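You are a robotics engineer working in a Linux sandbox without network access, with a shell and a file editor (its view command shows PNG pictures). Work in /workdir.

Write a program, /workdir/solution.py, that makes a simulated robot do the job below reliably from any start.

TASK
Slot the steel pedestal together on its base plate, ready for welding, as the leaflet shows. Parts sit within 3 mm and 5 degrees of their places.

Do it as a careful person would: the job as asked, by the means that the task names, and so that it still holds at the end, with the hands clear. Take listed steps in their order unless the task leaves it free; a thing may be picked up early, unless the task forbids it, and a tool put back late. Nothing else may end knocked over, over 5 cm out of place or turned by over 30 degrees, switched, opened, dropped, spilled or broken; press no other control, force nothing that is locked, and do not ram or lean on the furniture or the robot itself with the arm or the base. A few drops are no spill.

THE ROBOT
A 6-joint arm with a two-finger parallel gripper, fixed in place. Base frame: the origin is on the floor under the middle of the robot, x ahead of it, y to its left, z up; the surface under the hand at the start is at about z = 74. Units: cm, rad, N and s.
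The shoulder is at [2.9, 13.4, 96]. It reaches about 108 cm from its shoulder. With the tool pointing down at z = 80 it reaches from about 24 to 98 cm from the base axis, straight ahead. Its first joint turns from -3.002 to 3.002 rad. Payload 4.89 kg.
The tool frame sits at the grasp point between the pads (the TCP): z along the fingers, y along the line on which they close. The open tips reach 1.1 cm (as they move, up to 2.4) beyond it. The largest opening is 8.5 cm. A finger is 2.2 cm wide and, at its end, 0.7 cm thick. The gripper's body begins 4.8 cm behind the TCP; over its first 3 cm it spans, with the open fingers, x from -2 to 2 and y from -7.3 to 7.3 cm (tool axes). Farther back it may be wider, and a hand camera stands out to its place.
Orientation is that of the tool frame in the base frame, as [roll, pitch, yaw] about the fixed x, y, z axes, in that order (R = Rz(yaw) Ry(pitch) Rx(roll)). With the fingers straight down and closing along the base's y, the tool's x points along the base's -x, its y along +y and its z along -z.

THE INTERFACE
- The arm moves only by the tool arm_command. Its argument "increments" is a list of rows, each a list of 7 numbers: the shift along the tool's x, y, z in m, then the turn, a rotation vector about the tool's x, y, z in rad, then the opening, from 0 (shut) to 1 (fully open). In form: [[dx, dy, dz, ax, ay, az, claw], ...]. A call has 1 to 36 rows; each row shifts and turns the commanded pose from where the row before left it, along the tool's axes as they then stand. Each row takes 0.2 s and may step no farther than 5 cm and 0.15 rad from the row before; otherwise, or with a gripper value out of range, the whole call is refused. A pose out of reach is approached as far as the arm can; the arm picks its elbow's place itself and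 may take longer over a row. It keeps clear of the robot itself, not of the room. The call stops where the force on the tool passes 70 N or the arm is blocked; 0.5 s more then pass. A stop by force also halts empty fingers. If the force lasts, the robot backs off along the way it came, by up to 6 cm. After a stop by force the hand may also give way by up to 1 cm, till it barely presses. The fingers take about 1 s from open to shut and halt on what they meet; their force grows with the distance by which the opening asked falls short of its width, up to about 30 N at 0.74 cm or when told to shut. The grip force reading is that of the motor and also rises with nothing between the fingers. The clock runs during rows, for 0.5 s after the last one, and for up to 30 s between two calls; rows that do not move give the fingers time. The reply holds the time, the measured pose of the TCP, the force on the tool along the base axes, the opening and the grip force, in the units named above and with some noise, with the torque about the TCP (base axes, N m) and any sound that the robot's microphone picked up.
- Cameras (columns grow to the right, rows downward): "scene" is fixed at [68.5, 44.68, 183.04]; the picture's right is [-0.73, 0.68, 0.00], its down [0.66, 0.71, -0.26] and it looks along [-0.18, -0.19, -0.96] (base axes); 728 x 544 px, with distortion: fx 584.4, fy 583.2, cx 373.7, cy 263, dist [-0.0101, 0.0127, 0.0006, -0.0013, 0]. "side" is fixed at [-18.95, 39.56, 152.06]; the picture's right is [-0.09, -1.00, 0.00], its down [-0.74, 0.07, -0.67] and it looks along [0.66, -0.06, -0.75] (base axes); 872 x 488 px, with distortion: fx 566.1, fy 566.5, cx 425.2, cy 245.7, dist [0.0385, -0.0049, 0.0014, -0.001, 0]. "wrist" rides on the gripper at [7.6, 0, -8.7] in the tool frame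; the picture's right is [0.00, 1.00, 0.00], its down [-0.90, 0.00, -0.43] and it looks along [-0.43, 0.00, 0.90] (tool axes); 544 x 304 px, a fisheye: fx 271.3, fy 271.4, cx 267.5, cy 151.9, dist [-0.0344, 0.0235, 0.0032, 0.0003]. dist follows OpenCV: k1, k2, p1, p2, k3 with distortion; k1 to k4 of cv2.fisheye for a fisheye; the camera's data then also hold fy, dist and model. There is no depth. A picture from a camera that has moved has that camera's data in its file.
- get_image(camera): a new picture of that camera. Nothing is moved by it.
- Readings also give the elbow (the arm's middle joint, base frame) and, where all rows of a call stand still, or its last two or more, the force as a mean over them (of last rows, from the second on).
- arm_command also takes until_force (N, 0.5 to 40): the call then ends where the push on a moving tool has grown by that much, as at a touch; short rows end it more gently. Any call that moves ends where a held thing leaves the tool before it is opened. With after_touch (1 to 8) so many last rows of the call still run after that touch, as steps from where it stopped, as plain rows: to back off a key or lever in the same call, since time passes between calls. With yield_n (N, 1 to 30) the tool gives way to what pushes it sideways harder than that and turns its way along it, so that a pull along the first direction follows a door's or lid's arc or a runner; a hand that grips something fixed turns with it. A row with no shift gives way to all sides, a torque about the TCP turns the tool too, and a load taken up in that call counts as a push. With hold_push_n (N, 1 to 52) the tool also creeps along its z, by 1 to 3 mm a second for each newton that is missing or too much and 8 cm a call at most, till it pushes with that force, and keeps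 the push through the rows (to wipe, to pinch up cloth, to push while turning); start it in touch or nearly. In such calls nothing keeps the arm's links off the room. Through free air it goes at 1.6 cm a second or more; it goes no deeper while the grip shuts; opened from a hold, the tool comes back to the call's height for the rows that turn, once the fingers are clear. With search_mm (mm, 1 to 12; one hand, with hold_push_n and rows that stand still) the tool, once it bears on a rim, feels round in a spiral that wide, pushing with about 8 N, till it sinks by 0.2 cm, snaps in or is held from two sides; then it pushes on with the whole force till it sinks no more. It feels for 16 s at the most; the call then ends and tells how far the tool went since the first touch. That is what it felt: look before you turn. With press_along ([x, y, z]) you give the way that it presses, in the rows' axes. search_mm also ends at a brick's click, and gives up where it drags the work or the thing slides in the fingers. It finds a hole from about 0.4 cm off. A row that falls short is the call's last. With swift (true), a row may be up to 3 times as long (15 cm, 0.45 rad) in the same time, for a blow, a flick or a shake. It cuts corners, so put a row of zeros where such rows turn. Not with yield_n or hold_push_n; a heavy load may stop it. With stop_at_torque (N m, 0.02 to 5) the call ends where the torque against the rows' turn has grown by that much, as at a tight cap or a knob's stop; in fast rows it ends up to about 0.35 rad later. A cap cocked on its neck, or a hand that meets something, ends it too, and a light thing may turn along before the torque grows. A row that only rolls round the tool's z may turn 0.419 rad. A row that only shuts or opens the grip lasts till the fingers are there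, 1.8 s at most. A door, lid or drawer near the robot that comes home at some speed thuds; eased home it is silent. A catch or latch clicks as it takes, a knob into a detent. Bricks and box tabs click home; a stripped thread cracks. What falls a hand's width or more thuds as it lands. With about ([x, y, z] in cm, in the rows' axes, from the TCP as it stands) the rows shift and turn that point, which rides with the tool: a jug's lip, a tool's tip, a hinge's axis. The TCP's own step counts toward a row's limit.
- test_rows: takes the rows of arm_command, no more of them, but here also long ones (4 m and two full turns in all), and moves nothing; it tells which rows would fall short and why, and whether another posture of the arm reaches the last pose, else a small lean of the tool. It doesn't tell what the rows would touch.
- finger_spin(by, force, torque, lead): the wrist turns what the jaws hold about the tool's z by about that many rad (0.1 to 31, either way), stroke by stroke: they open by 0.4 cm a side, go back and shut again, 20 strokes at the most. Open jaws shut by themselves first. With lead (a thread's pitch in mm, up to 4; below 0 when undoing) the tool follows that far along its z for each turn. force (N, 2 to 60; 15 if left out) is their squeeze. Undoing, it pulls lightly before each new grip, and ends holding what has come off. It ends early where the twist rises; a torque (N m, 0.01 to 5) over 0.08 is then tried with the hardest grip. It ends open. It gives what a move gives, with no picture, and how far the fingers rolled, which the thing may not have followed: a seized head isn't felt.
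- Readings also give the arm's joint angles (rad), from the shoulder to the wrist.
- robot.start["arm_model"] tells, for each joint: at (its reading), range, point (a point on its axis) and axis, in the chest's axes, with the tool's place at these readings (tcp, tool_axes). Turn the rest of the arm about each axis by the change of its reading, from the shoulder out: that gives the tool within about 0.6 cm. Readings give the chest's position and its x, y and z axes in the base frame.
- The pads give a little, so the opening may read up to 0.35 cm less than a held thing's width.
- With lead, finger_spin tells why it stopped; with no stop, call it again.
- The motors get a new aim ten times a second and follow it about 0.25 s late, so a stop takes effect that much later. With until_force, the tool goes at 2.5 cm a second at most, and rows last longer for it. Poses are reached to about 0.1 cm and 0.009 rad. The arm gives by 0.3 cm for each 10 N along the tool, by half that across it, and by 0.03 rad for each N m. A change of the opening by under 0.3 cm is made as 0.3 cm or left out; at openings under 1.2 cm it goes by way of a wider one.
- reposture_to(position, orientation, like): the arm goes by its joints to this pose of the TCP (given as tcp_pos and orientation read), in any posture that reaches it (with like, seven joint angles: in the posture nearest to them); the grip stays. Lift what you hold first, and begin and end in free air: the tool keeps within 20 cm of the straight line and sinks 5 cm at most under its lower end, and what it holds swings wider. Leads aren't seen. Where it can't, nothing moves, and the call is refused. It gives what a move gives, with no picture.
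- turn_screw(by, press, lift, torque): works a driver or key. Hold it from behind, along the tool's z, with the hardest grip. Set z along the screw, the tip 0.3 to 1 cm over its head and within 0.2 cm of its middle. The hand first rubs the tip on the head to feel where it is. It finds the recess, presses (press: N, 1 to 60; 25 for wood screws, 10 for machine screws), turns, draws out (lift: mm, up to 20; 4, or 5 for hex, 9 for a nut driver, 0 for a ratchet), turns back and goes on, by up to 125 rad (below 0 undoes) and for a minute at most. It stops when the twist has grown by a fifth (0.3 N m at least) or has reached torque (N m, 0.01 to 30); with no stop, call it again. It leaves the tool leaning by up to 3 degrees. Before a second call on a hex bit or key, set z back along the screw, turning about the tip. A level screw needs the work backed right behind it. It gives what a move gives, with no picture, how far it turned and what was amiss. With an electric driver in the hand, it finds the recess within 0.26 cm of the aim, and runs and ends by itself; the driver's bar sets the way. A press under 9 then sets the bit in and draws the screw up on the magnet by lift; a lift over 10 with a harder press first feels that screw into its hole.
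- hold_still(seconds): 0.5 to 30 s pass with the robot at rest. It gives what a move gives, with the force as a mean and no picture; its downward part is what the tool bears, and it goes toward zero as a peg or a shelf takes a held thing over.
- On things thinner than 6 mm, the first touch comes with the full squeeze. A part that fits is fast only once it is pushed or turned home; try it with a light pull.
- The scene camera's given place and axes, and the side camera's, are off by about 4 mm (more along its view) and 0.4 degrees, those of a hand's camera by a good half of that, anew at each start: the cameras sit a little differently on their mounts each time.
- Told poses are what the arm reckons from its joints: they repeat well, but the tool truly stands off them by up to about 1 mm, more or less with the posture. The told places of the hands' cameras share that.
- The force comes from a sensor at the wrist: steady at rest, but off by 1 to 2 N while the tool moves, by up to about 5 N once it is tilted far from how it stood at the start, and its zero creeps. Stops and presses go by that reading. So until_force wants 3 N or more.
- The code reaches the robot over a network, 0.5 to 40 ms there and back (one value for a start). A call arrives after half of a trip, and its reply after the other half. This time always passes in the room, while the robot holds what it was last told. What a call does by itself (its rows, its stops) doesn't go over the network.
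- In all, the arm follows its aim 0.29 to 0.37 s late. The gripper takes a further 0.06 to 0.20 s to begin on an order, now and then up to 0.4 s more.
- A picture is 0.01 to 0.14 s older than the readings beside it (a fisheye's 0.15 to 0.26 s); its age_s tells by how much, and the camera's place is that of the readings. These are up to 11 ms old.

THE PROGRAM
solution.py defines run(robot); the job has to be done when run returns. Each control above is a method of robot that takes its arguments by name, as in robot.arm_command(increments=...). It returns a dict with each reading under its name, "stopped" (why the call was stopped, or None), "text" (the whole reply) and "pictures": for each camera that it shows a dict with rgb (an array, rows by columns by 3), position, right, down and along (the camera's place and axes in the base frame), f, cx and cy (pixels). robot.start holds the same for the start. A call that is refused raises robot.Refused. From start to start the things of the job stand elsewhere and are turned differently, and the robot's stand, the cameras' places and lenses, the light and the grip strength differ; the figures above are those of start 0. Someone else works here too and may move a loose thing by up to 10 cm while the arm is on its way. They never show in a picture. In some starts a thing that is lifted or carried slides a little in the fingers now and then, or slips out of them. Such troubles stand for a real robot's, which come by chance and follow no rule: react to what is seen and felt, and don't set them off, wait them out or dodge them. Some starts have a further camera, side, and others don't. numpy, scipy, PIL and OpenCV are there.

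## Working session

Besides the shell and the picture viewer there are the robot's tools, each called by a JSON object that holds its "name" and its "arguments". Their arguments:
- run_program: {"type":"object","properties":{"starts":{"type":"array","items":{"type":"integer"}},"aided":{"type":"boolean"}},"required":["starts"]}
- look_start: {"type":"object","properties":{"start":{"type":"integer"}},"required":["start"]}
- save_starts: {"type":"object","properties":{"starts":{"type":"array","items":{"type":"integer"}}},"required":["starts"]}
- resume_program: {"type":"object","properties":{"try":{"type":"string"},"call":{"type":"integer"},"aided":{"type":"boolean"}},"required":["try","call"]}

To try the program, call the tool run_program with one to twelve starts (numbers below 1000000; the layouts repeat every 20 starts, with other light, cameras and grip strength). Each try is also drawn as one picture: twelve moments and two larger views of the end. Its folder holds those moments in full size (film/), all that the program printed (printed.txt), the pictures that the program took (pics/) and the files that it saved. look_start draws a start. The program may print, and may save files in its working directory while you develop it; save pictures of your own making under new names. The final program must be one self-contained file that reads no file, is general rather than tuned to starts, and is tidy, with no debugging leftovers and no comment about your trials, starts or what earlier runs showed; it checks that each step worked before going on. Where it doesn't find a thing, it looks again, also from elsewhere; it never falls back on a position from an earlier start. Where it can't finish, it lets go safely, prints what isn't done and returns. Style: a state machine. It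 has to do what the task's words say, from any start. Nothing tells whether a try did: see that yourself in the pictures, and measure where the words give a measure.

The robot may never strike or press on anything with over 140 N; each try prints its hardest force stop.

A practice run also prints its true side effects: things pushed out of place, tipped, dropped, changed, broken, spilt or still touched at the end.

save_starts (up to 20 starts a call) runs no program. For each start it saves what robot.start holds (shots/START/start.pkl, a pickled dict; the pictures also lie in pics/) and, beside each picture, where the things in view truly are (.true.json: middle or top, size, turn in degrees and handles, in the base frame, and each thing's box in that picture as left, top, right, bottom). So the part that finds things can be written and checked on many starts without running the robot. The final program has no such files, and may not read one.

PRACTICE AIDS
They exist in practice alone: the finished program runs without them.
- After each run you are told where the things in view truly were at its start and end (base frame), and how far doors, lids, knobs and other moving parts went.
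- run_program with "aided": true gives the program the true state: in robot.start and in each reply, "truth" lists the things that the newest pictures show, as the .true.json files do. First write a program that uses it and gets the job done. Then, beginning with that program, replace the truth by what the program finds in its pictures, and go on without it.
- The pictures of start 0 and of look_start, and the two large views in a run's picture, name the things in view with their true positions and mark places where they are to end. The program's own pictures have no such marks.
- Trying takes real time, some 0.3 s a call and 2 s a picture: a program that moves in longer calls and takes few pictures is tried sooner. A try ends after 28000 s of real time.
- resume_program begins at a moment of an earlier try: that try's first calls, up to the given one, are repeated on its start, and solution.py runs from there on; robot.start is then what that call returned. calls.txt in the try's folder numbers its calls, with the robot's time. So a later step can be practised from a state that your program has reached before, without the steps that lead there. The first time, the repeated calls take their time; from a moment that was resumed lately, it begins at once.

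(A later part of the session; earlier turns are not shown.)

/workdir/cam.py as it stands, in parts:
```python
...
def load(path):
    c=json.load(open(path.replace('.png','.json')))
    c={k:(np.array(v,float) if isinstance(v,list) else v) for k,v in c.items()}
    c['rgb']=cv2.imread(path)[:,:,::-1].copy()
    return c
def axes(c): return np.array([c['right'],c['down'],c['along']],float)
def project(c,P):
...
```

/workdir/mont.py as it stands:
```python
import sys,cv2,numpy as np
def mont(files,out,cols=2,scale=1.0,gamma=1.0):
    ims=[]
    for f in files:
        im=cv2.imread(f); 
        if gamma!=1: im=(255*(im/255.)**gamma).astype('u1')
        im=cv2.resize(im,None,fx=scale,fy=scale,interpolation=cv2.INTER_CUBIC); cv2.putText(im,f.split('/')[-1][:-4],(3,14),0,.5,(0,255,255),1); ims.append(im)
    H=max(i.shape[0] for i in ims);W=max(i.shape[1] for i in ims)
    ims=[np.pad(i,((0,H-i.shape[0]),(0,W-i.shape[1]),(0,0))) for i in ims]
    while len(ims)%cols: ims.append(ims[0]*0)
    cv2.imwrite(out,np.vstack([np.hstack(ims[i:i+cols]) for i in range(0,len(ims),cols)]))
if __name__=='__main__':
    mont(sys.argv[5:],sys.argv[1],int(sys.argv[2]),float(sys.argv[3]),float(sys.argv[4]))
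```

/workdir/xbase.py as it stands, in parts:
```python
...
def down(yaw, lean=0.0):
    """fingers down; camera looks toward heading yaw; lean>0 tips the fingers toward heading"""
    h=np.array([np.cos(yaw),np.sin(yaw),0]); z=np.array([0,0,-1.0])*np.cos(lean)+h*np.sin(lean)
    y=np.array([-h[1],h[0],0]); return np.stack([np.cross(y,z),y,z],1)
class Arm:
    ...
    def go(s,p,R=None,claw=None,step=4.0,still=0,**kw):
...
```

View /workdir/v/a.png

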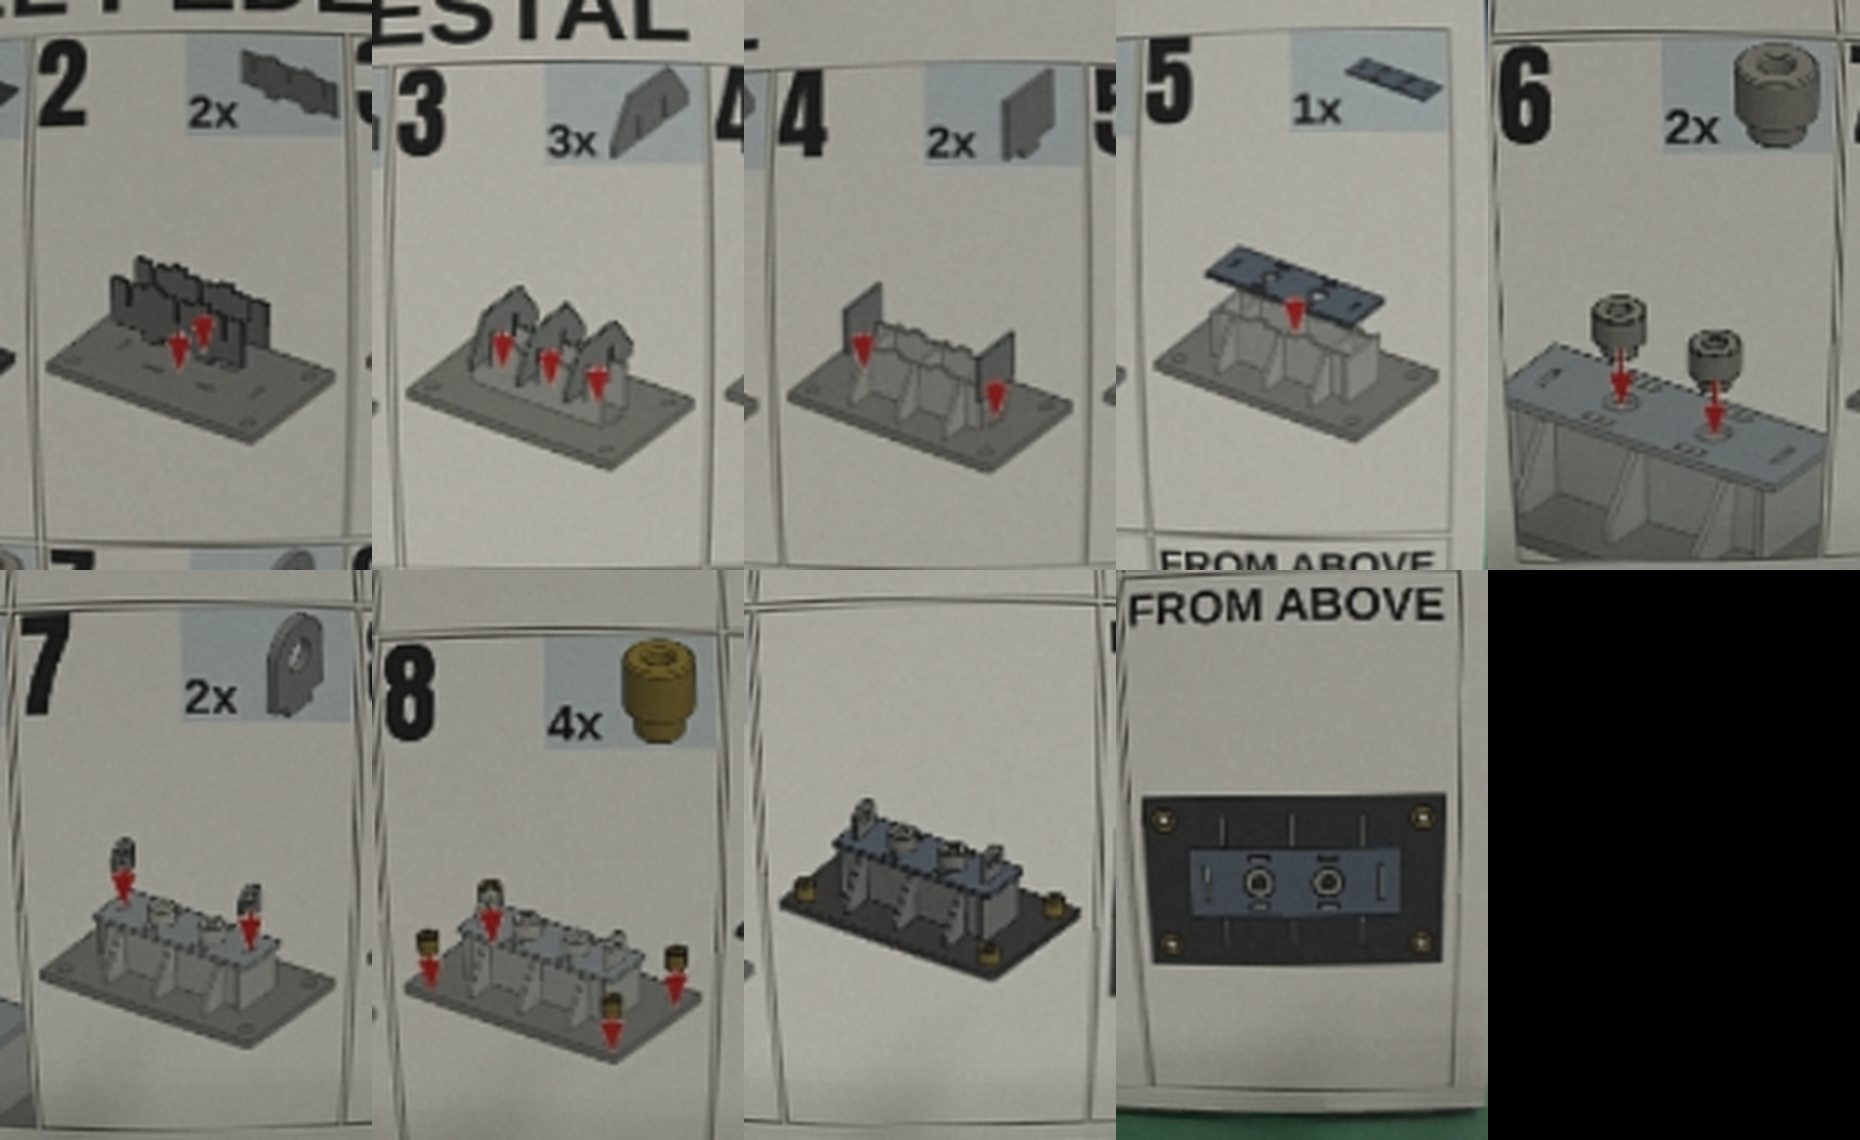

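View /workdir/v/b.png

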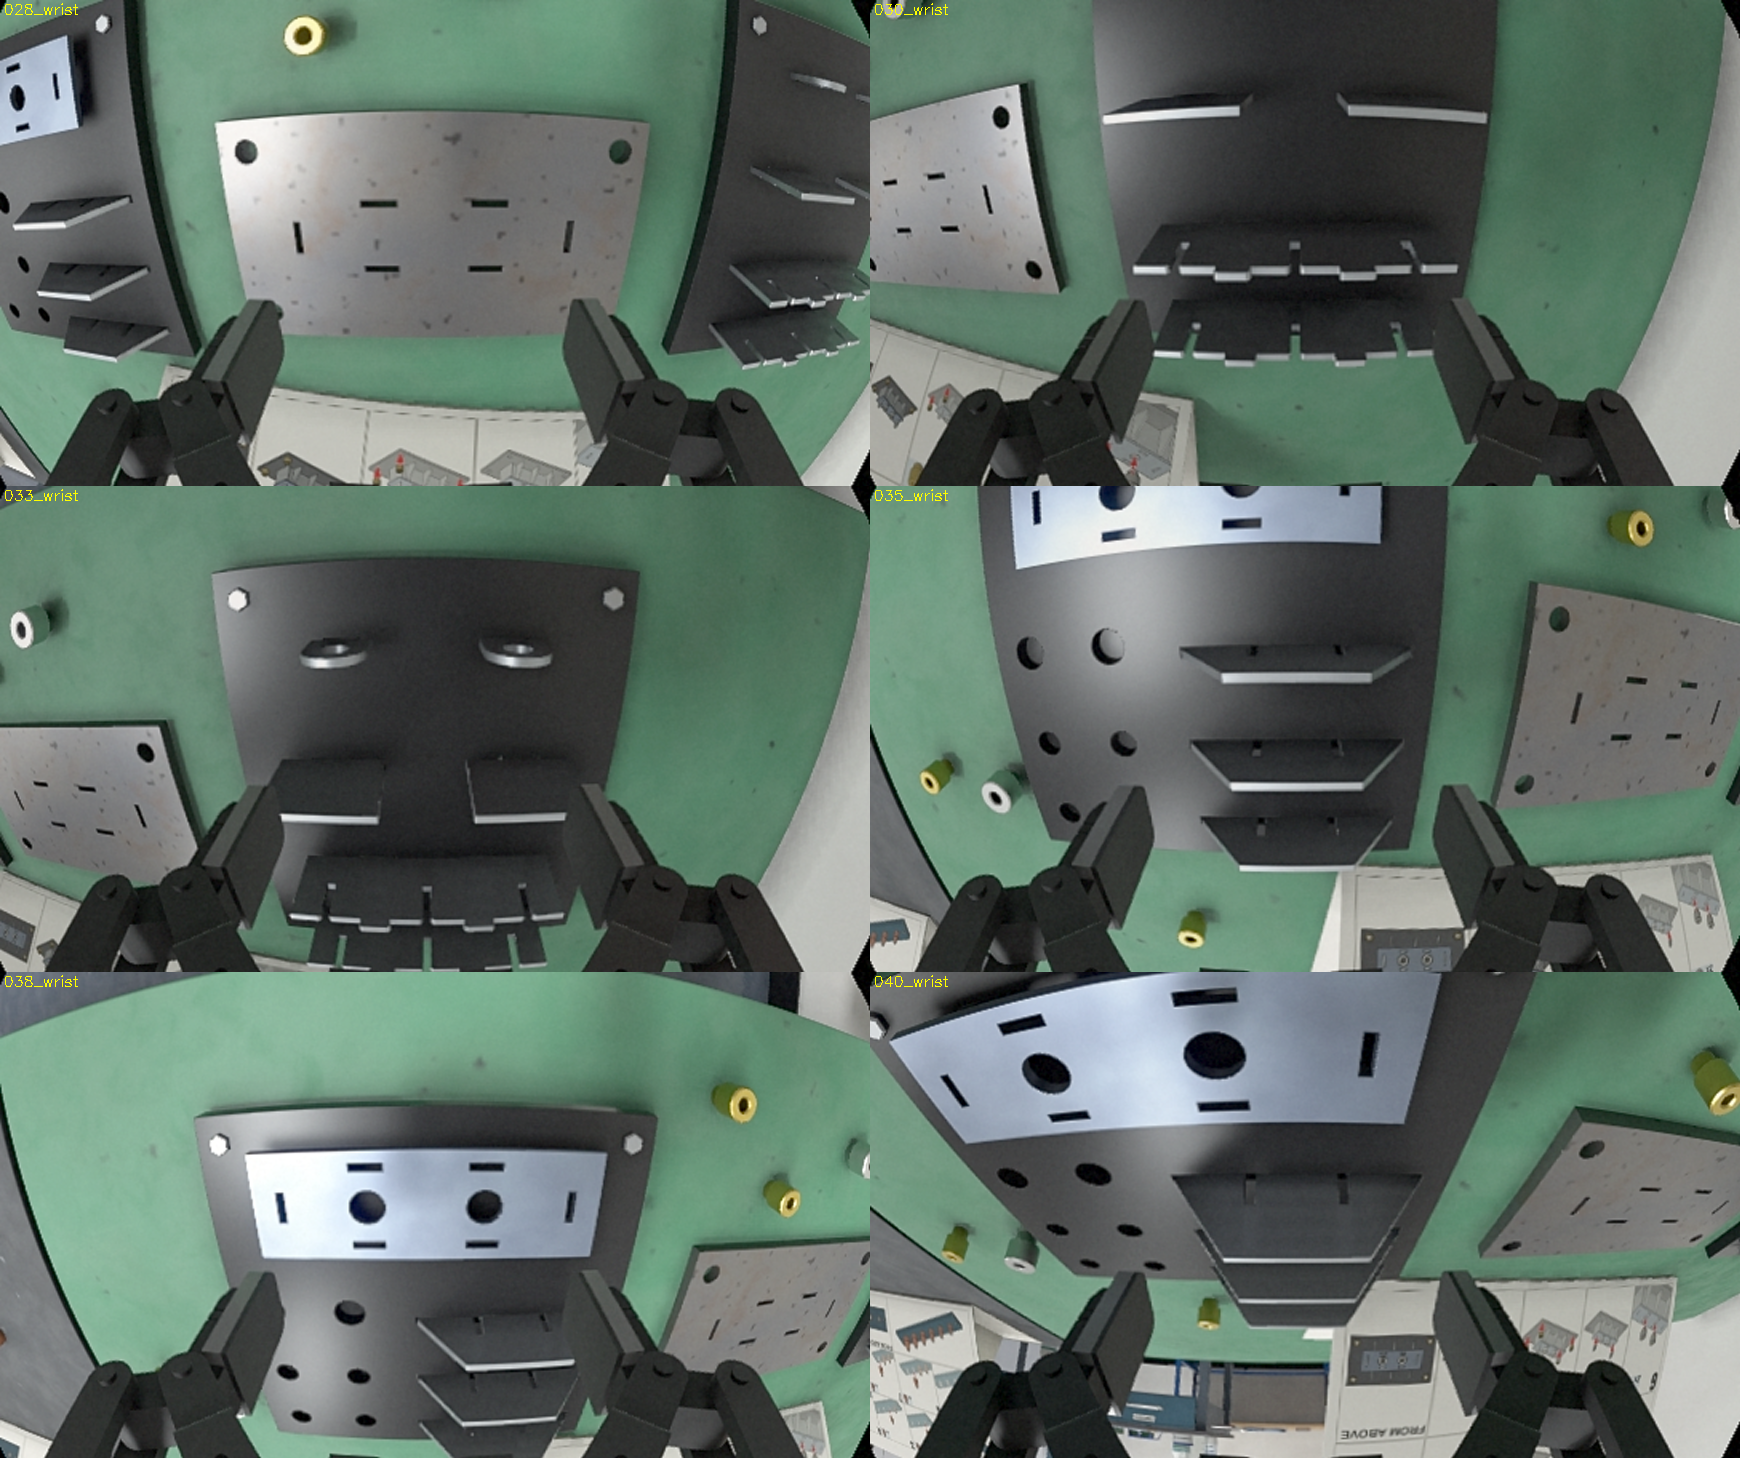

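```bash
cd /workdir; cat xbase.py > solution.py; cat >> solution.py <<'E'
def run(robot):
    A=Arm(robot)
    O=np.array([62.6,3.9]); U=np.array([[.70711,-.70711],[.70711,.70711]])
    W=lambda u,v,z: np.r_[O+np.array([u,v])@U,z]
    A.go(W(-29,11,95),down(np.pi/4))
    for i in range(3): A.go(A.p,still=2)
    for d in ([.02,0,0],[.02,0,0],[.02,0,0],[-.02,0,0],[-.02,0,0],[-.02,0,0],[0,.05,0],[0,-.05,0],[0,0,.05],[0,0,-.05]): A.go(A.p+d)
    for d in ([.003,0,0],[-.003,0,0],[0,0,.003],[0,0,-.003]): A.go(A.p,Rot.from_rotvec(d).as_matrix()@A.R)
    log=[]
    def pic(u,v,z,h):
        A.go(W(u,v,z),down(np.radians(h)),still=2); r=robot.get_image(camera='wrist'); log.append(r)
    for h,du,dv in ((-45,1,0),(45,0,1),(135,-1,0)):
        pic(-29+3*du,11+3*dv,86,h)
        pic(-29+2*du,11+2*dv,79,h)
    pic(-29-6,11,79,45); pic(-29+6,11,79,45);pic(-29-6,11+6,79,45); pic(-29+6,11+6,79,45)
    A.go(W(-20,5,92),down(np.pi/4))
    for h,du,dv in ((-45,1,0),(45,0,1),(135,-1,0)):
        pic(0+3*du,0+3*dv,82,h)
    A.go(W(0,5,92),down(np.pi/4))
    for h,du,dv in ((-45,1,0),(45,0,1),(135,-1,0)):
        pic(-5+3*du,13+3*dv,84,h)
    A.go(W(-5,5,92),down(np.pi/4))
    A.go(W(-57,5,92),down(np.pi/4))
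    for h,du,dv in ((-45,1,0),(45,0,1),(135,-1,0)):
        pic(-57.5+3*du,13+3*dv,85,h)
        pic(-57.5+3*du,3+3*dv,85,h)
    for r in log: print(r['tcp_pos'],r['orientation'],r['pictures']['wrist']['position'], list(r))
    pickle.dump(log,open('log.pkl','wb'))
E
```

```text
(no output)
```

{"name": "run_program", "arguments": {"starts": [7]}}

```text
start 7: the program crashed; ended at 94 s after 66 calls; force stops 0; side effects: none; picture: runs/004_start7/film.png
truly, at the start (base frame, cm): long web middle [34.6, 57.3, 77.7], turned -45.0 degrees; long web middle [31.1, 53.7, 77.7], turned -45.0 degrees; cross rib middle [71.8, 20.2, 76.9], turned -45.0 degrees; cross rib middle [68.2, 16.6, 76.9], turned -45.0 degrees; cross rib middle [64.7, 13.1, 76.9], turned -45.0 degrees; end plate middle [22.6, 52.3, 77.4], turned -45.0 degrees; end plate middle [29.7, 45.3, 77.4], turned -45.0 degrees; slotted top plate middle [62.6, 3.9, 76.6], turned -45.0 degrees; wide bush middle [84.6, 5.2, 75.2], turned 136.0 degrees; wide bush middle [37.3, 24.4, 75.2], turned -55.0 degrees; lifting lug middle [18.7, 47.0, 76.8], turned -45.0 degrees; lifting lug middle [24.4, 41.4, 76.8], turned -45.0 degrees; corner boss middle [84.7, 22.1, 75.2], turned -147.0 degrees; corner boss middle [88.7, 0.0, 75.2], turned 146.0 degrees; corner boss middle [46.4, 11.8, 75.2], turned -7.0 degrees; corner boss middle [46.0, 20.3, 75.2], turned -55.0 degrees
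truly, at the end (base frame, cm): long web middle [34.6, 57.3, 77.7], turned -45.0 degrees; long web middle [31.1, 53.7, 77.7], turned -45.0 degrees; cross rib middle [71.8, 20.2, 76.9], turned -45.0 degrees; cross rib middle [68.2, 16.6, 76.9], turned -45.0 degrees; cross rib middle [64.7, 13.1, 76.9], turned -45.0 degrees; end plate middle [22.6, 52.3, 77.4], turned -45.0 degrees; end plate middle [29.7, 45.3, 77.4], turned -45.0 degrees; slotted top plate middle [62.6, 3.9, 76.6], turned -45.0 degrees; wide bush middle [84.6, 5.2, 75.2], turned 136.0 degrees; wide bush middle [37.3, 24.4, 75.2], turned -55.0 degrees; lifting lug middle [18.7, 47.0, 76.8], turned -45.0 degrees; lifting lug middle [24.4, 41.4, 76.8], turned -45.0 degrees; corner boss middle [84.7, 22.1, 75.2], turned -147.0 degrees; corner boss middle [88.7, 0.0, 75.2], turned 146.0 degrees; corner boss middle [46.4, 11.8, 75.2], turned -7.0 degrees; corner boss middle [46.0, 20.3, 75.2], turned -55.0 degrees
> [64.72, 1.76, 82.11] rot [ 0.0011 -0.004   0.0048] F [-0.8, 0.3, 0.3] M [-0.05, -0.12, -0.02] w 8.51 0.1 None []
go [64.72  6.02 82.  ] -> [64.77, 5.99, 82.09] rot [ 0.0025 -0.0003  0.0002] F [-0.7, -0.5, -0.3] M [0.07, -0.1, -0.02] w 8.51 0.1 None []
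go [60.48  6.02 82.  ] -> [60.49, 6.02, 82.1] rot [ 0.0032  0.0024 -0.0016] F [0.1, -0.1, -0.2] M [0.03, 0.0, -0.02] w 8.51 0.1 None []
go [66.14  7.44 92.  ] -> [66.09, 7.45, 92.15] rot [ 0.0031 -0.0025  0.0002] F [-0.8, 0.0, -0.3] M [-0.01, -0.13, -0.03] w 8.51 0.1 None []
go [70.38 14.51 84.  ] -> [70.39, 14.51, 84.07] rot [-0.0011  0.004  -0.0022] F [-0.8, -0.1, 1.1] M [0.03, -0.11, -0.01] w 8.51 0.0 None []
go [70.38 18.75 84.  ] -> [70.39, 18.74, 84.04] rot [-0.0032  0.001  -0.0018] F [-0.5, -0.6, -0.2] M [0.09, -0.08, 0.0] w 8.51 0.0 None []
go [66.14 18.75 84.  ] -> [66.15, 18.82, 84.06] rot [-0.0004  0.0004  0.0004] F [0.0, 0.0, 0.6] M [0.02, -0.02, -0.01] w 8.51 0.1 None []
go [62.6  10.97 92.  ] -> [62.56, 10.93, 92.15] rot [ 0.0017 -0.004   0.0022] F [-0.6, 0.4, 0.3] M [-0.04, -0.07, -0.03] w 8.51 0.1 None []
go [25.83 47.74 92.  ] -> [25.93, 47.66, 92.15] rot [ 0.0003 -0.0025  0.0032] F [0.0, 0.0, -0.5] M [0.0, -0.03, -0.02] w 8.51 0.1 None []
go [33.25 51.63 85.  ] -> [33.23, 51.6, 85.13] rot [-0.0025  0.0025  0.0018] F [-0.4, -0.1, 0.5] M [0.01, -0.04, -0.02] w 8.51 0.0 None []
go [26.18 44.56 85.  ] -> [26.22, 44.49, 85.14] rot [0.0025 0.0003 0.0018] F [-0.1, 0.3, 0.4] M [-0.03, 0.0, -0.02] w 8.51 0.1 None []
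go [33.25 55.87 85.  ] -> [33.27, 55.78, 85.13] rot [-0.0003  0.0025  0.0032] F [-0.7, 0.0, 0.5] M [-0.01, -0.12, -0.02] w 8.51 0.0 None []
go [26.18 48.8  85.  ] -> [26.18, 48.82, 85.15] rot [-0.0018  0.001   0.0022] F [0.1, -0.1, 0.2] M [0.03, 0.02, 0.0] w 8.51 0.1 None []
go [29.01 55.87 85.  ] -> [29.06, 55.81, 85.12] rot [-0.0047  0.0004 -0.0036] F [-0.7, -0.5, 0.3] M [0.07, -0.11, -0.01] w 8.51 0.0 None []
go [21.94 48.8  85.  ] -> [22.01, 48.8, 85.15] rot [-0.0047  0.0004 -0.0036] F [-0.5, 0.2, 0.1] M [-0.02, -0.06, -0.02] w 8.51 0.1 None []
Traceback (most recent call last):
  File "solution.py", line 66, in run
    for r in log: print(r['tcp_pos'],r['orientation'],r['pictures']['wrist']['position'], list(r))
                        ~^^^^^^^^^^^
KeyError: 'tcp_pos'
```

```bash
cd /workdir; head -32 runs/004_start7/printed.txt | cut -c1-110; ls runs/004_start7/pics/*wrist.png | tail -n +2 > /tmp/l; wc -l /tmp/l; cat $(head -1 /tmp/l | sed s/png/json/); python3 mont.py v/a.png 3 1.0 0.8 $(head -12 /tmp/l); python3 mont.py v/b.png 3 1.0 0.7 $(tail -n +13 /tmp/l)
```

```text
go [49.87 32.18 95.  ] -> [49.88, 32.06, 95.05] rot [0.0047 0.0004 0.0032] F [-0.3, -0.1, 0.4] M [0.02, -0.05,
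go [49.87 32.18 95.  ] -> [49.84, 32.18, 95.07] rot [0.0047 0.0004 0.0022] F [-0.3, -0.2, 0.2] M [0.03, -0.06,
go [49.87 32.18 95.  ] -> [49.84, 32.17, 95.07] rot [0.0047 0.0004 0.0032] F [-0.2, -0.2, 0.1] M [0.04, -0.04,
go [49.87 32.18 95.  ] -> [49.84, 32.18, 95.07] rot [0.0047 0.0004 0.0032] F [-0.4, -0.3, 0.2] M [0.05, -0.08,
go [49.89 32.18 95.  ] -> [49.84, 32.17, 95.07] rot [0.0047 0.0004 0.0032] F [-0.3, -0.3, 0.0] M [0.05, -0.06,
go [49.91 32.18 95.  ] -> [49.84, 32.17, 95.07] rot [0.0047 0.0004 0.0032] F [-0.4, -0.2, 0.1] M [0.05, -0.07,
go [49.93 32.18 95.  ] -> [49.84, 32.17, 95.07] rot [0.0047 0.0004 0.0032] F [-0.4, -0.3, 0.2] M [0.05, -0.06,
go [49.91 32.18 95.  ] -> [49.84, 32.17, 95.07] rot [0.0047 0.0004 0.0032] F [-0.5, -0.2, 0.0] M [0.03, -0.08,
go [49.89 32.18 95.  ] -> [49.84, 32.17, 95.07] rot [0.0047 0.0004 0.0032] F [-0.4, -0.2, 0.1] M [0.04, -0.06,
go [49.87 32.18 95.  ] -> [49.84, 32.17, 95.07] rot [0.0047 0.0004 0.0032] F [-0.4, -0.1, 0.0] M [0.02, -0.07,
go [49.87 32.23 95.  ] -> [49.84, 32.17, 95.07] rot [0.0047 0.0004 0.0032] F [-0.4, -0.2, 0.0] M [0.05, -0.08,
go [49.87 32.18 95.  ] -> [49.84, 32.17, 95.07] rot [0.0047 0.0004 0.0032] F [-0.5, -0.1, -0.2] M [0.0, -0.08,
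go [49.87 32.18 95.05] -> [49.84, 32.17, 95.07] rot [0.0047 0.0004 0.0032] F [-0.5, -0.1, -0.1] M [0.02, -0.08
go [49.87 32.18 95.  ] -> [49.84, 32.17, 95.07] rot [0.0047 0.0004 0.0032] F [-0.3, -0.1, -0.1] M [0.02, -0.07
go [49.87 32.18 95.  ] -> [49.84, 32.18, 95.07] rot [0.0017 0.0004 0.0032] F [-0.3, -0.2, -0.1] M [0.04, -0.05
go [49.87 32.18 95.  ] -> [49.84, 32.17, 95.07] rot [0.0047 0.0004 0.0032] F [-0.6, -0.2, 0.1] M [0.03, -0.1, 
go [49.87 32.18 95.  ] -> [49.84, 32.17, 95.07] rot [0.0047 0.0004 0.0002] F [-0.4, -0.4, 0.0] M [0.06, -0.08,
go [49.87 32.18 95.  ] -> [49.84, 32.17, 95.07] rot [0.0047 0.0004 0.0032] F [-0.4, -0.2, -0.1] M [0.05, -0.08
go [51.99 30.06 86.  ] -> [52.03, 30.08, 86.09] rot [ 0.0025  0.0031 -0.0002] F [-0.5, 0.1, 0.5] M [-0.01, -0.
go [51.29 30.77 79.  ] -> [51.28, 30.77, 79.12] rot [ 0.0025  0.0031 -0.0002] F [-0.6, -0.5, 0.4] M [0.08, -0.
go [51.99 34.31 86.  ] -> [51.97, 34.32, 86.09] rot [-0.0004 -0.0004  0.0032] F [-0.5, -0.9, -0.3] M [0.12, -0
go [51.29 33.6  79.  ] -> [51.27, 33.61, 79.12] rot [-0.0004 -0.0004  0.0012] F [-0.3, 0.2, 0.1] M [-0.03, -0.
go [47.75 34.31 86.  ] -> [47.7, 34.32, 86.08] rot [ 0.0047  0.001  -0.0016] F [-0.2, 0.0, -0.5] M [0.0, -0.04
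go [48.46 33.6  79.  ] -> [48.41, 33.59, 79.13] rot [ 0.0047  0.001  -0.0036] F [-0.3, 0.0, 0.5] M [-0.01, -0.
go [45.63 36.43 79.  ] -> [45.61, 36.42, 79.14] rot [-0.0032  0.001   0.0012] F [0.2, -0.3, 0.0] M [0.05, 0.01
go [54.11 27.94 79.  ] -> [54.12, 27.96, 79.18] rot [-0.0032  0.001   0.0012] F [-0.3, -0.2, -0.2] M [0.03, -0
go [49.87 40.67 79.  ] -> [49.84, 40.63, 79.17] rot [-0.0032  0.001   0.0012] F [0.1, -0.4, -0.2] M [0.06, -0.
go [58.36 32.18 79.  ] -> [58.39, 32.17, 79.12] rot [-0.0032  0.001   0.0012] F [-1.0, 0.3, -0.2] M [-0.06, -0
go [51.99 21.58 92.  ] -> [51.94, 21.59, 92.16] rot [-0.0011 -0.0011  0.0022] F [-0.6, 0.1, 0.0] M [-0.01, -0.
go [64.72  1.78 82.  ] -> [64.72, 1.76, 82.11] rot [ 0.0011 -0.004   0.0048] F [-0.8, 0.3, 0.3] M [-0.05, -0.1
go [64.72  6.02 82.  ] -> [64.77, 5.99, 82.09] rot [ 0.0025 -0.0003  0.0002] F [-0.7, -0.5, -0.3] M [0.07, -0.
go [60.48  6.02 82.  ] -> [60.49, 6.02, 82.1] rot [ 0.0032  0.0024 -0.0016] F [0.1, -0.1, -0.2] M [0.03, 0.0, 
22 /tmp/l
{"position": [46.64, 35.33, 94.86], "right": [0.706, 0.7082, -0.0013], "down": [0.6412, -0.6385, 0.4256], "along": [0.3006, -0.3013, -0.9049], "f": 271.3, "cx": 267.5, "cy": 151.9, "fy": 271.4, "dist": [-0.0344, 0.0235, 0.0032, 0.0003], "model": "fisheye", "age_s": 0.21}
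```

View /workdir/v/a.png

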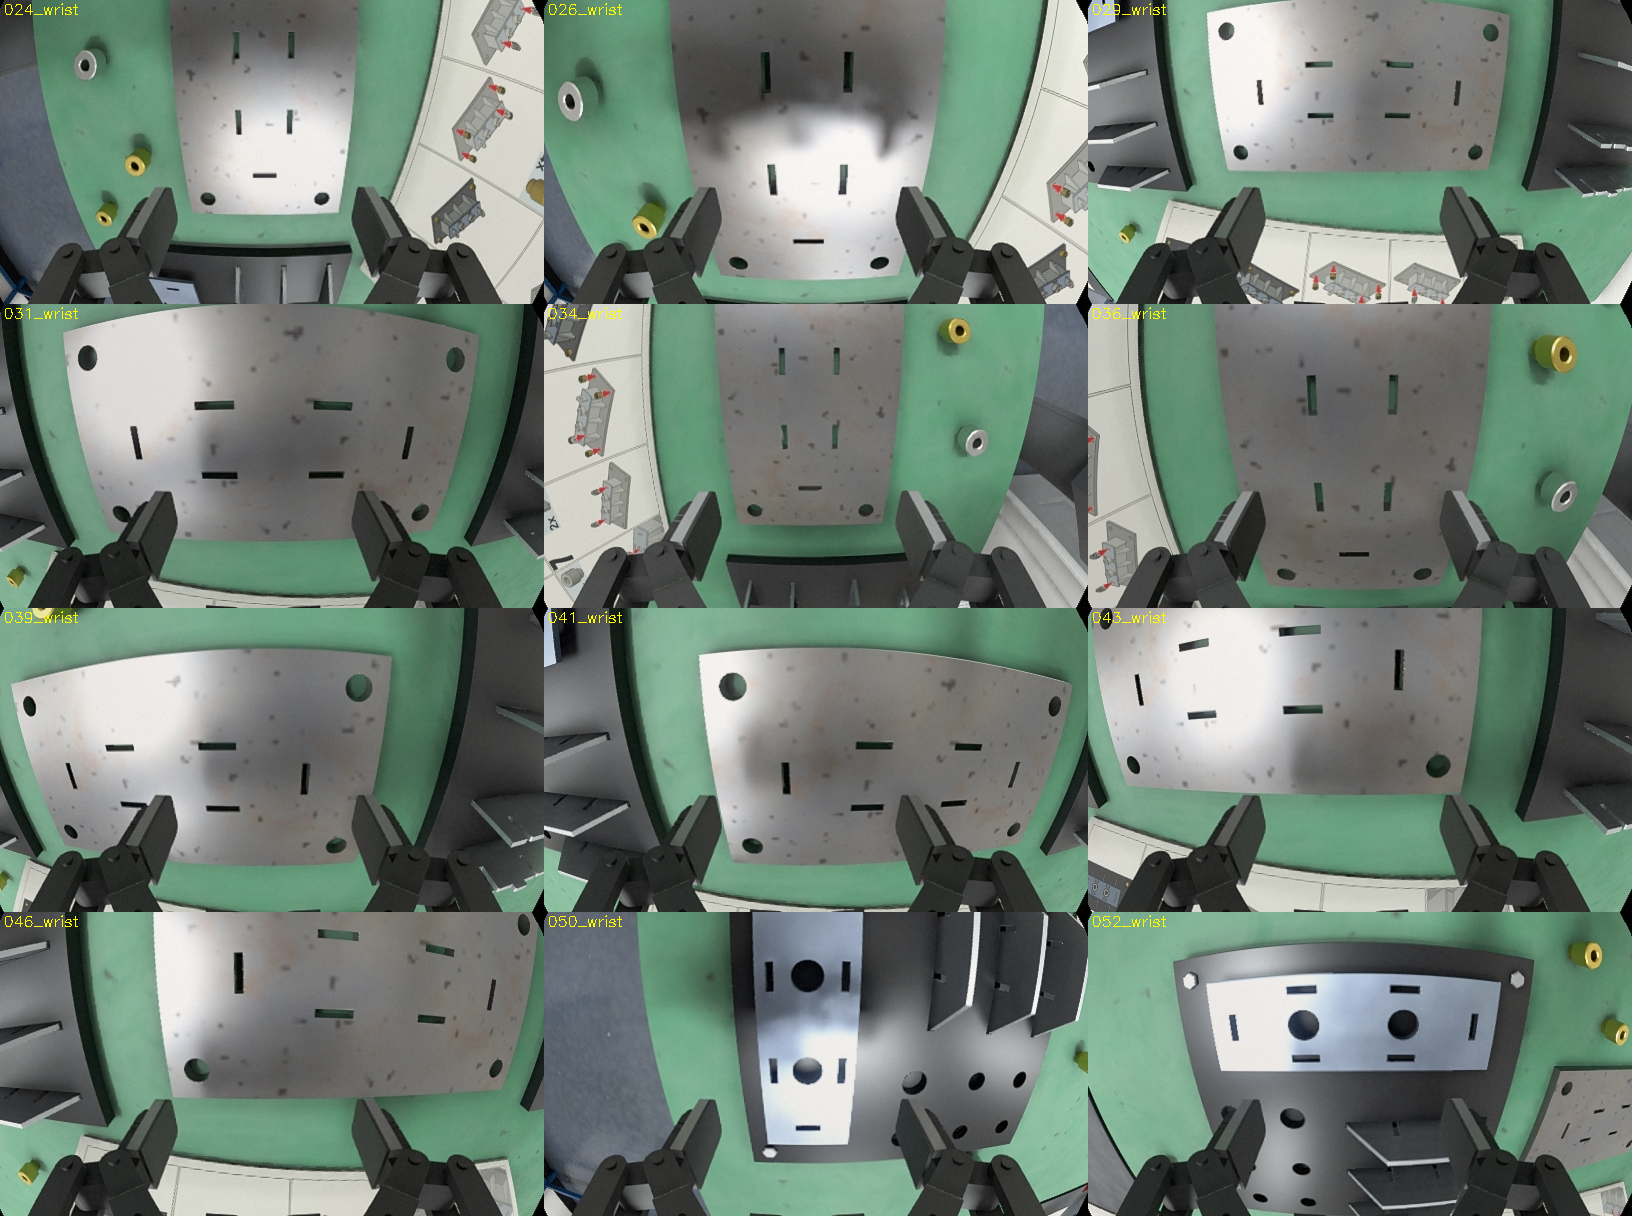

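View /workdir/v/b.png

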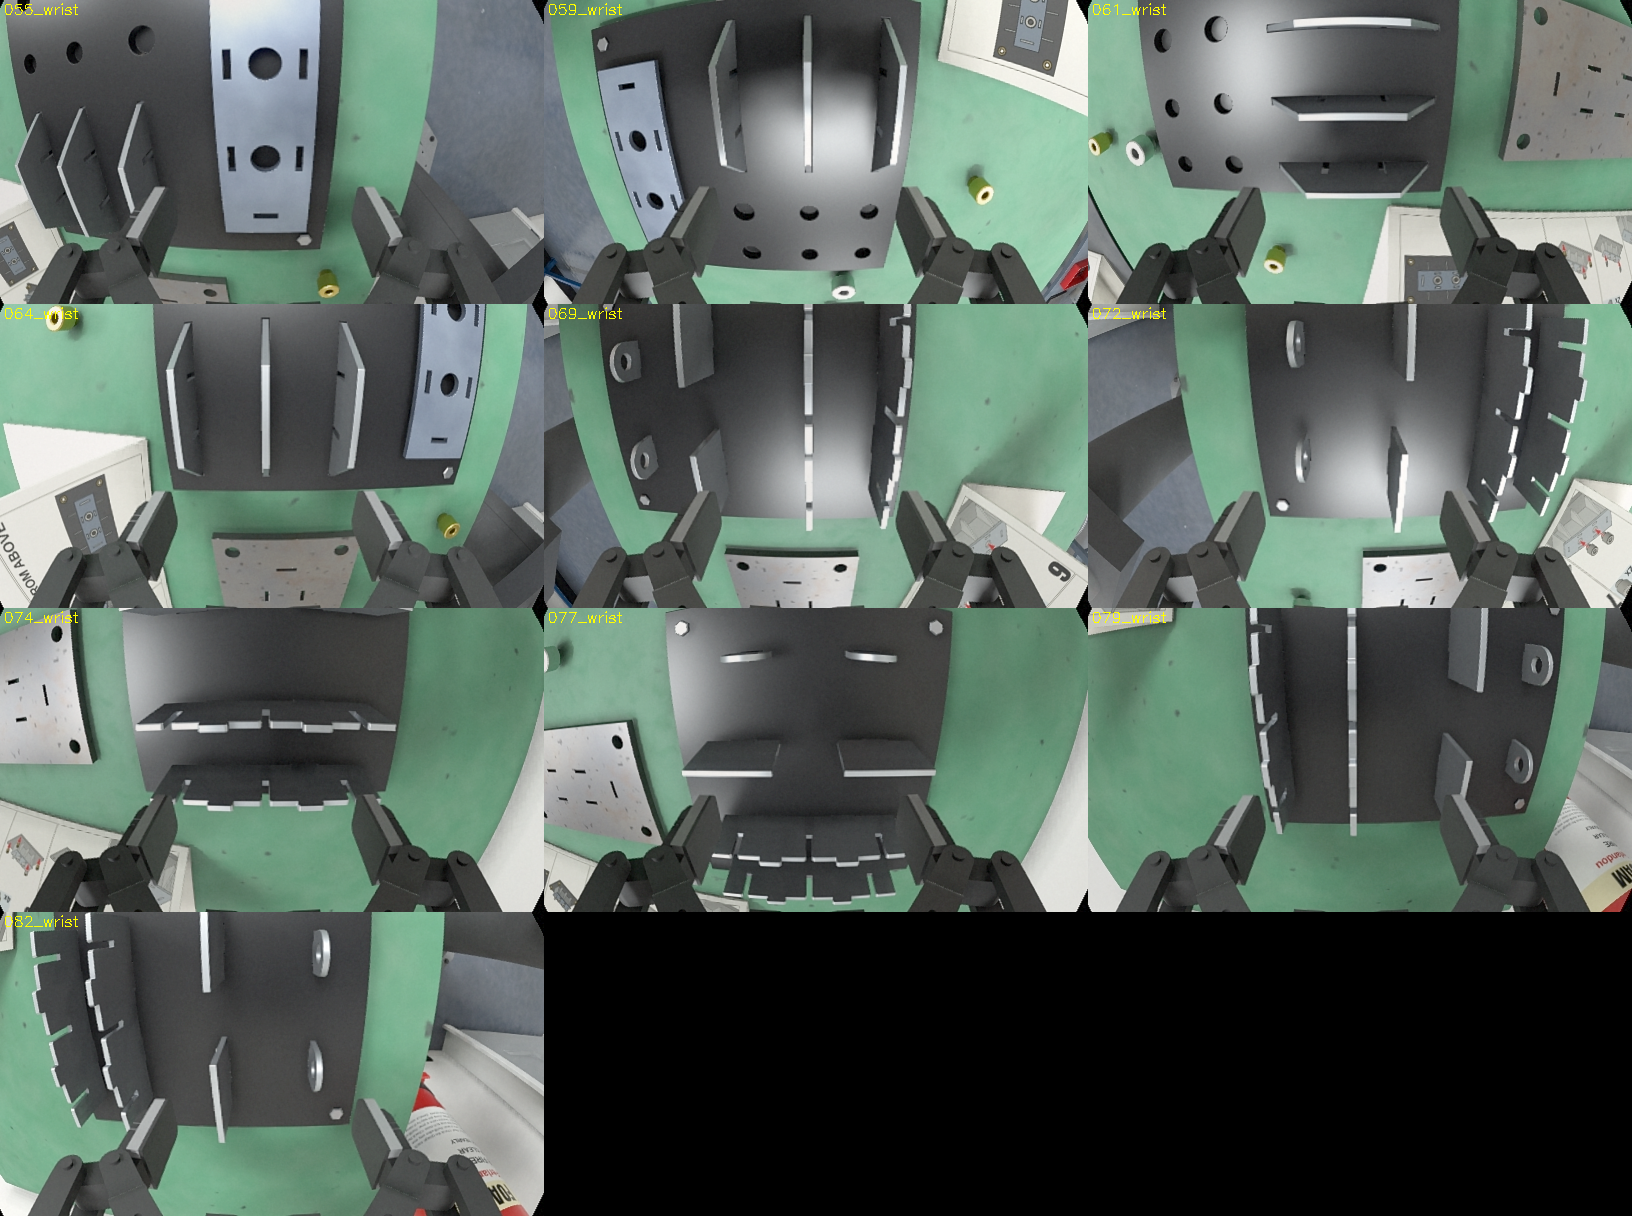

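```bash
cd /workdir; cat > edge.py <<'E'
import numpy as np, cv2
from cam import *
from scipy.optimize import least_squares
from scipy.spatial.transform import Rotation as Rot
from scipy.ndimage import map_coordinates
def fix(c,he):
    A=axes(c); u,_,vt=np.linalg.svd(A); A=u@vt
    d=dict(c); d['position']=c['position']+he[:3]@A
    A2=Rot.from_rotvec(he[3:]).as_matrix().T@A
    d['right'],d['down'],d['along']=A2; return d
def seg(a,b,n,out,m=0.08):
    a,b=np.array(a,float),np.array(b,float); L=np.linalg.norm(b-a); t=np.linspace(m,L-m,n)[:,None]/L if n>1 else np.array([[.5]])
    return np.c_[a+(b-a)*t,np.tile((b-a)/L,(n,1)),np.tile(out,(n,1))]
def rect(u,v,z,l,w,nl,nw,sign=1):
    # 'out' points from the face to what is beside it
    return np.vstack([seg((u-l/2,v+s*w/2,z),(u+l/2,v+s*w/2,z),nl,(0,s*sign,0),min(.15,l/4)) for s in(-1,1)]+[seg((u+s*l/2,v-w/2,z),(u+s*l/2,v+w/2,z),nw,(s*sign,0,0),min(.15,w/4)) for s in(-1,1)])
def circ(u,v,z,r,n,sign=1):
    a=np.arange(n)*2*np.pi/n; c,s=np.cos(a),np.sin(a); o=0*a
    return np.c_[u+r*c,v+r*s,o+z,-s,c,o,sign*c,sign*s,o]
def place(M,x,y,z,yaw):
    R=Rot.from_rotvec([0,0,yaw]).as_matrix()
    return np.c_[M[:,:3]@R.T+[x,y,z],M[:,3:6]@R.T,M[:,6:9]@R.T]
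def measure(c,M,k,gray,thr=6,pol=1):
    p=project(c,M[:,:3]); t=project(c,M[:,:3]+.01*M[:,3:6])-p; o=project(c,M[:,:3]+.01*M[:,6:9])-p
    n=np.c_[-t[:,1],t[:,0]]; n/=np.linalg.norm(n,axis=1,keepdims=True); n*=np.sign((n*o).sum(1))[:,None]
    s=np.arange(-k-1,k+1.01,.25)
    X=p[:,None]+n[:,None]*s[None,:,None]
    I=map_coordinates(gray,[X[...,1],X[...,0]],order=3,mode='nearest')
    G=(I[:,:-4]-I[:,4:]); s=s[2:-2]
    G=G*pol if pol else abs(G)
    j=np.argmax((G*np.exp(-.5*(s/k)**2))[:,1:-1],1)+1; i=np.arange(len(j))
    for _ in range(3):
        j=np.clip(j+(G[i,j+1]>G[i,j])*1-(G[i,j-1]>G[i,j])*1,1,len(s)-2)
    a,b,d=G[i,j-1],G[i,j],G[i,j+1]
    off=s[j]+.25*np.clip(.5*(a-d)/(a-2*b+d-1e-9),-1,1)
    H,W=gray.shape
    ok=(b>thr)&(b>=a)&(b>=d)&(p[:,0]>3)&(p[:,0]<W-4)&(p[:,1]>3)&(p[:,1]<H-4)
    if c['model']=='fisheye':
        ok&=~((p[:,1]>183)&(abs(p[:,0]-267)>78)&(abs(p[:,0]-267)<125+(p[:,1]-183)*1.1))
    return p+n*off[:,None],n,ok
def draw(c,M,s=3,g=.7,col=(0,0,255)):
    im=cv2.resize((255*(c['rgb'][:,:,::-1]/255.)**g).astype('u1'),None,fx=s,fy=s,interpolation=cv2.INTER_CUBIC)
    for p in project(c,M[:,:3]):
        if np.all(abs(p)<5000): cv2.circle(im,(int((p[0]+.5)*s),int((p[1]+.5)*s)),1,col,-1)
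    return im
def ortho(c,O,yaw,u0,u1,v0,v1,z,res=40):
    u,v=np.meshgrid(np.arange(u0,u1,1/res),np.arange(v1,v0,-1/res))
    P=np.stack([O[0]+u*np.cos(yaw)-v*np.sin(yaw),O[1]+u*np.sin(yaw)+v*np.cos(yaw),0*u+z],-1)
    q=project(c,P).astype('f4'); return cv2.remap(c['rgb'],q[...,0],q[...,1],cv2.INTER_CUBIC)
E
cat > fit1.py <<'E'
from edge import *
V=[load(f'runs/004_start7/pics/{n:03d}_wrist.png') for n in (24,26,29,31,34,36,39,41,43,46)]
names='x y z yaw L W su sv sl sw eu el ew hu hv hr'.split()
g0=np.array([49.87,32.18,74.8,-np.pi/4,23,14,3,1.8,2,.46,7.7,2,.46,10.2,5.4,.65])
def model(g):
    x,y,z,yaw,L,W,su,sv,sl,sw,eu,el,ew,hu,hv,hr=g
    M=[rect(0,0,0,L,W,24,16)]
    for a in(-1,1):
        M.append(rect(a*eu,0,0,ew,el,2,6,-1))
        for b in(-1,1):
            M+= [rect(a*su,b*sv,0,sl,sw,6,2,-1),circ(a*hu,b*hv,0,hr,16,-1)]
    return place(np.vstack(M),x,y,z,yaw)
if __name__=='__main__':
    ims=[ortho(c,g0[:2],g0[3],-13,13,-8,8,74.8,30) for c in V[2:4]+V[0:1]+V[4:5]]
    for im in ims:
        im[::30,::30]=(255,0,0); im[240,::3]=(255,0,0); im[::3,390]=(255,0,0)
    cv2.imwrite('v/a.png',np.vstack([np.hstack(ims[:2]),np.hstack(ims[2:])])[:,:,::-1])
E
python3 fit1.py
```

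```text
(no output)
```

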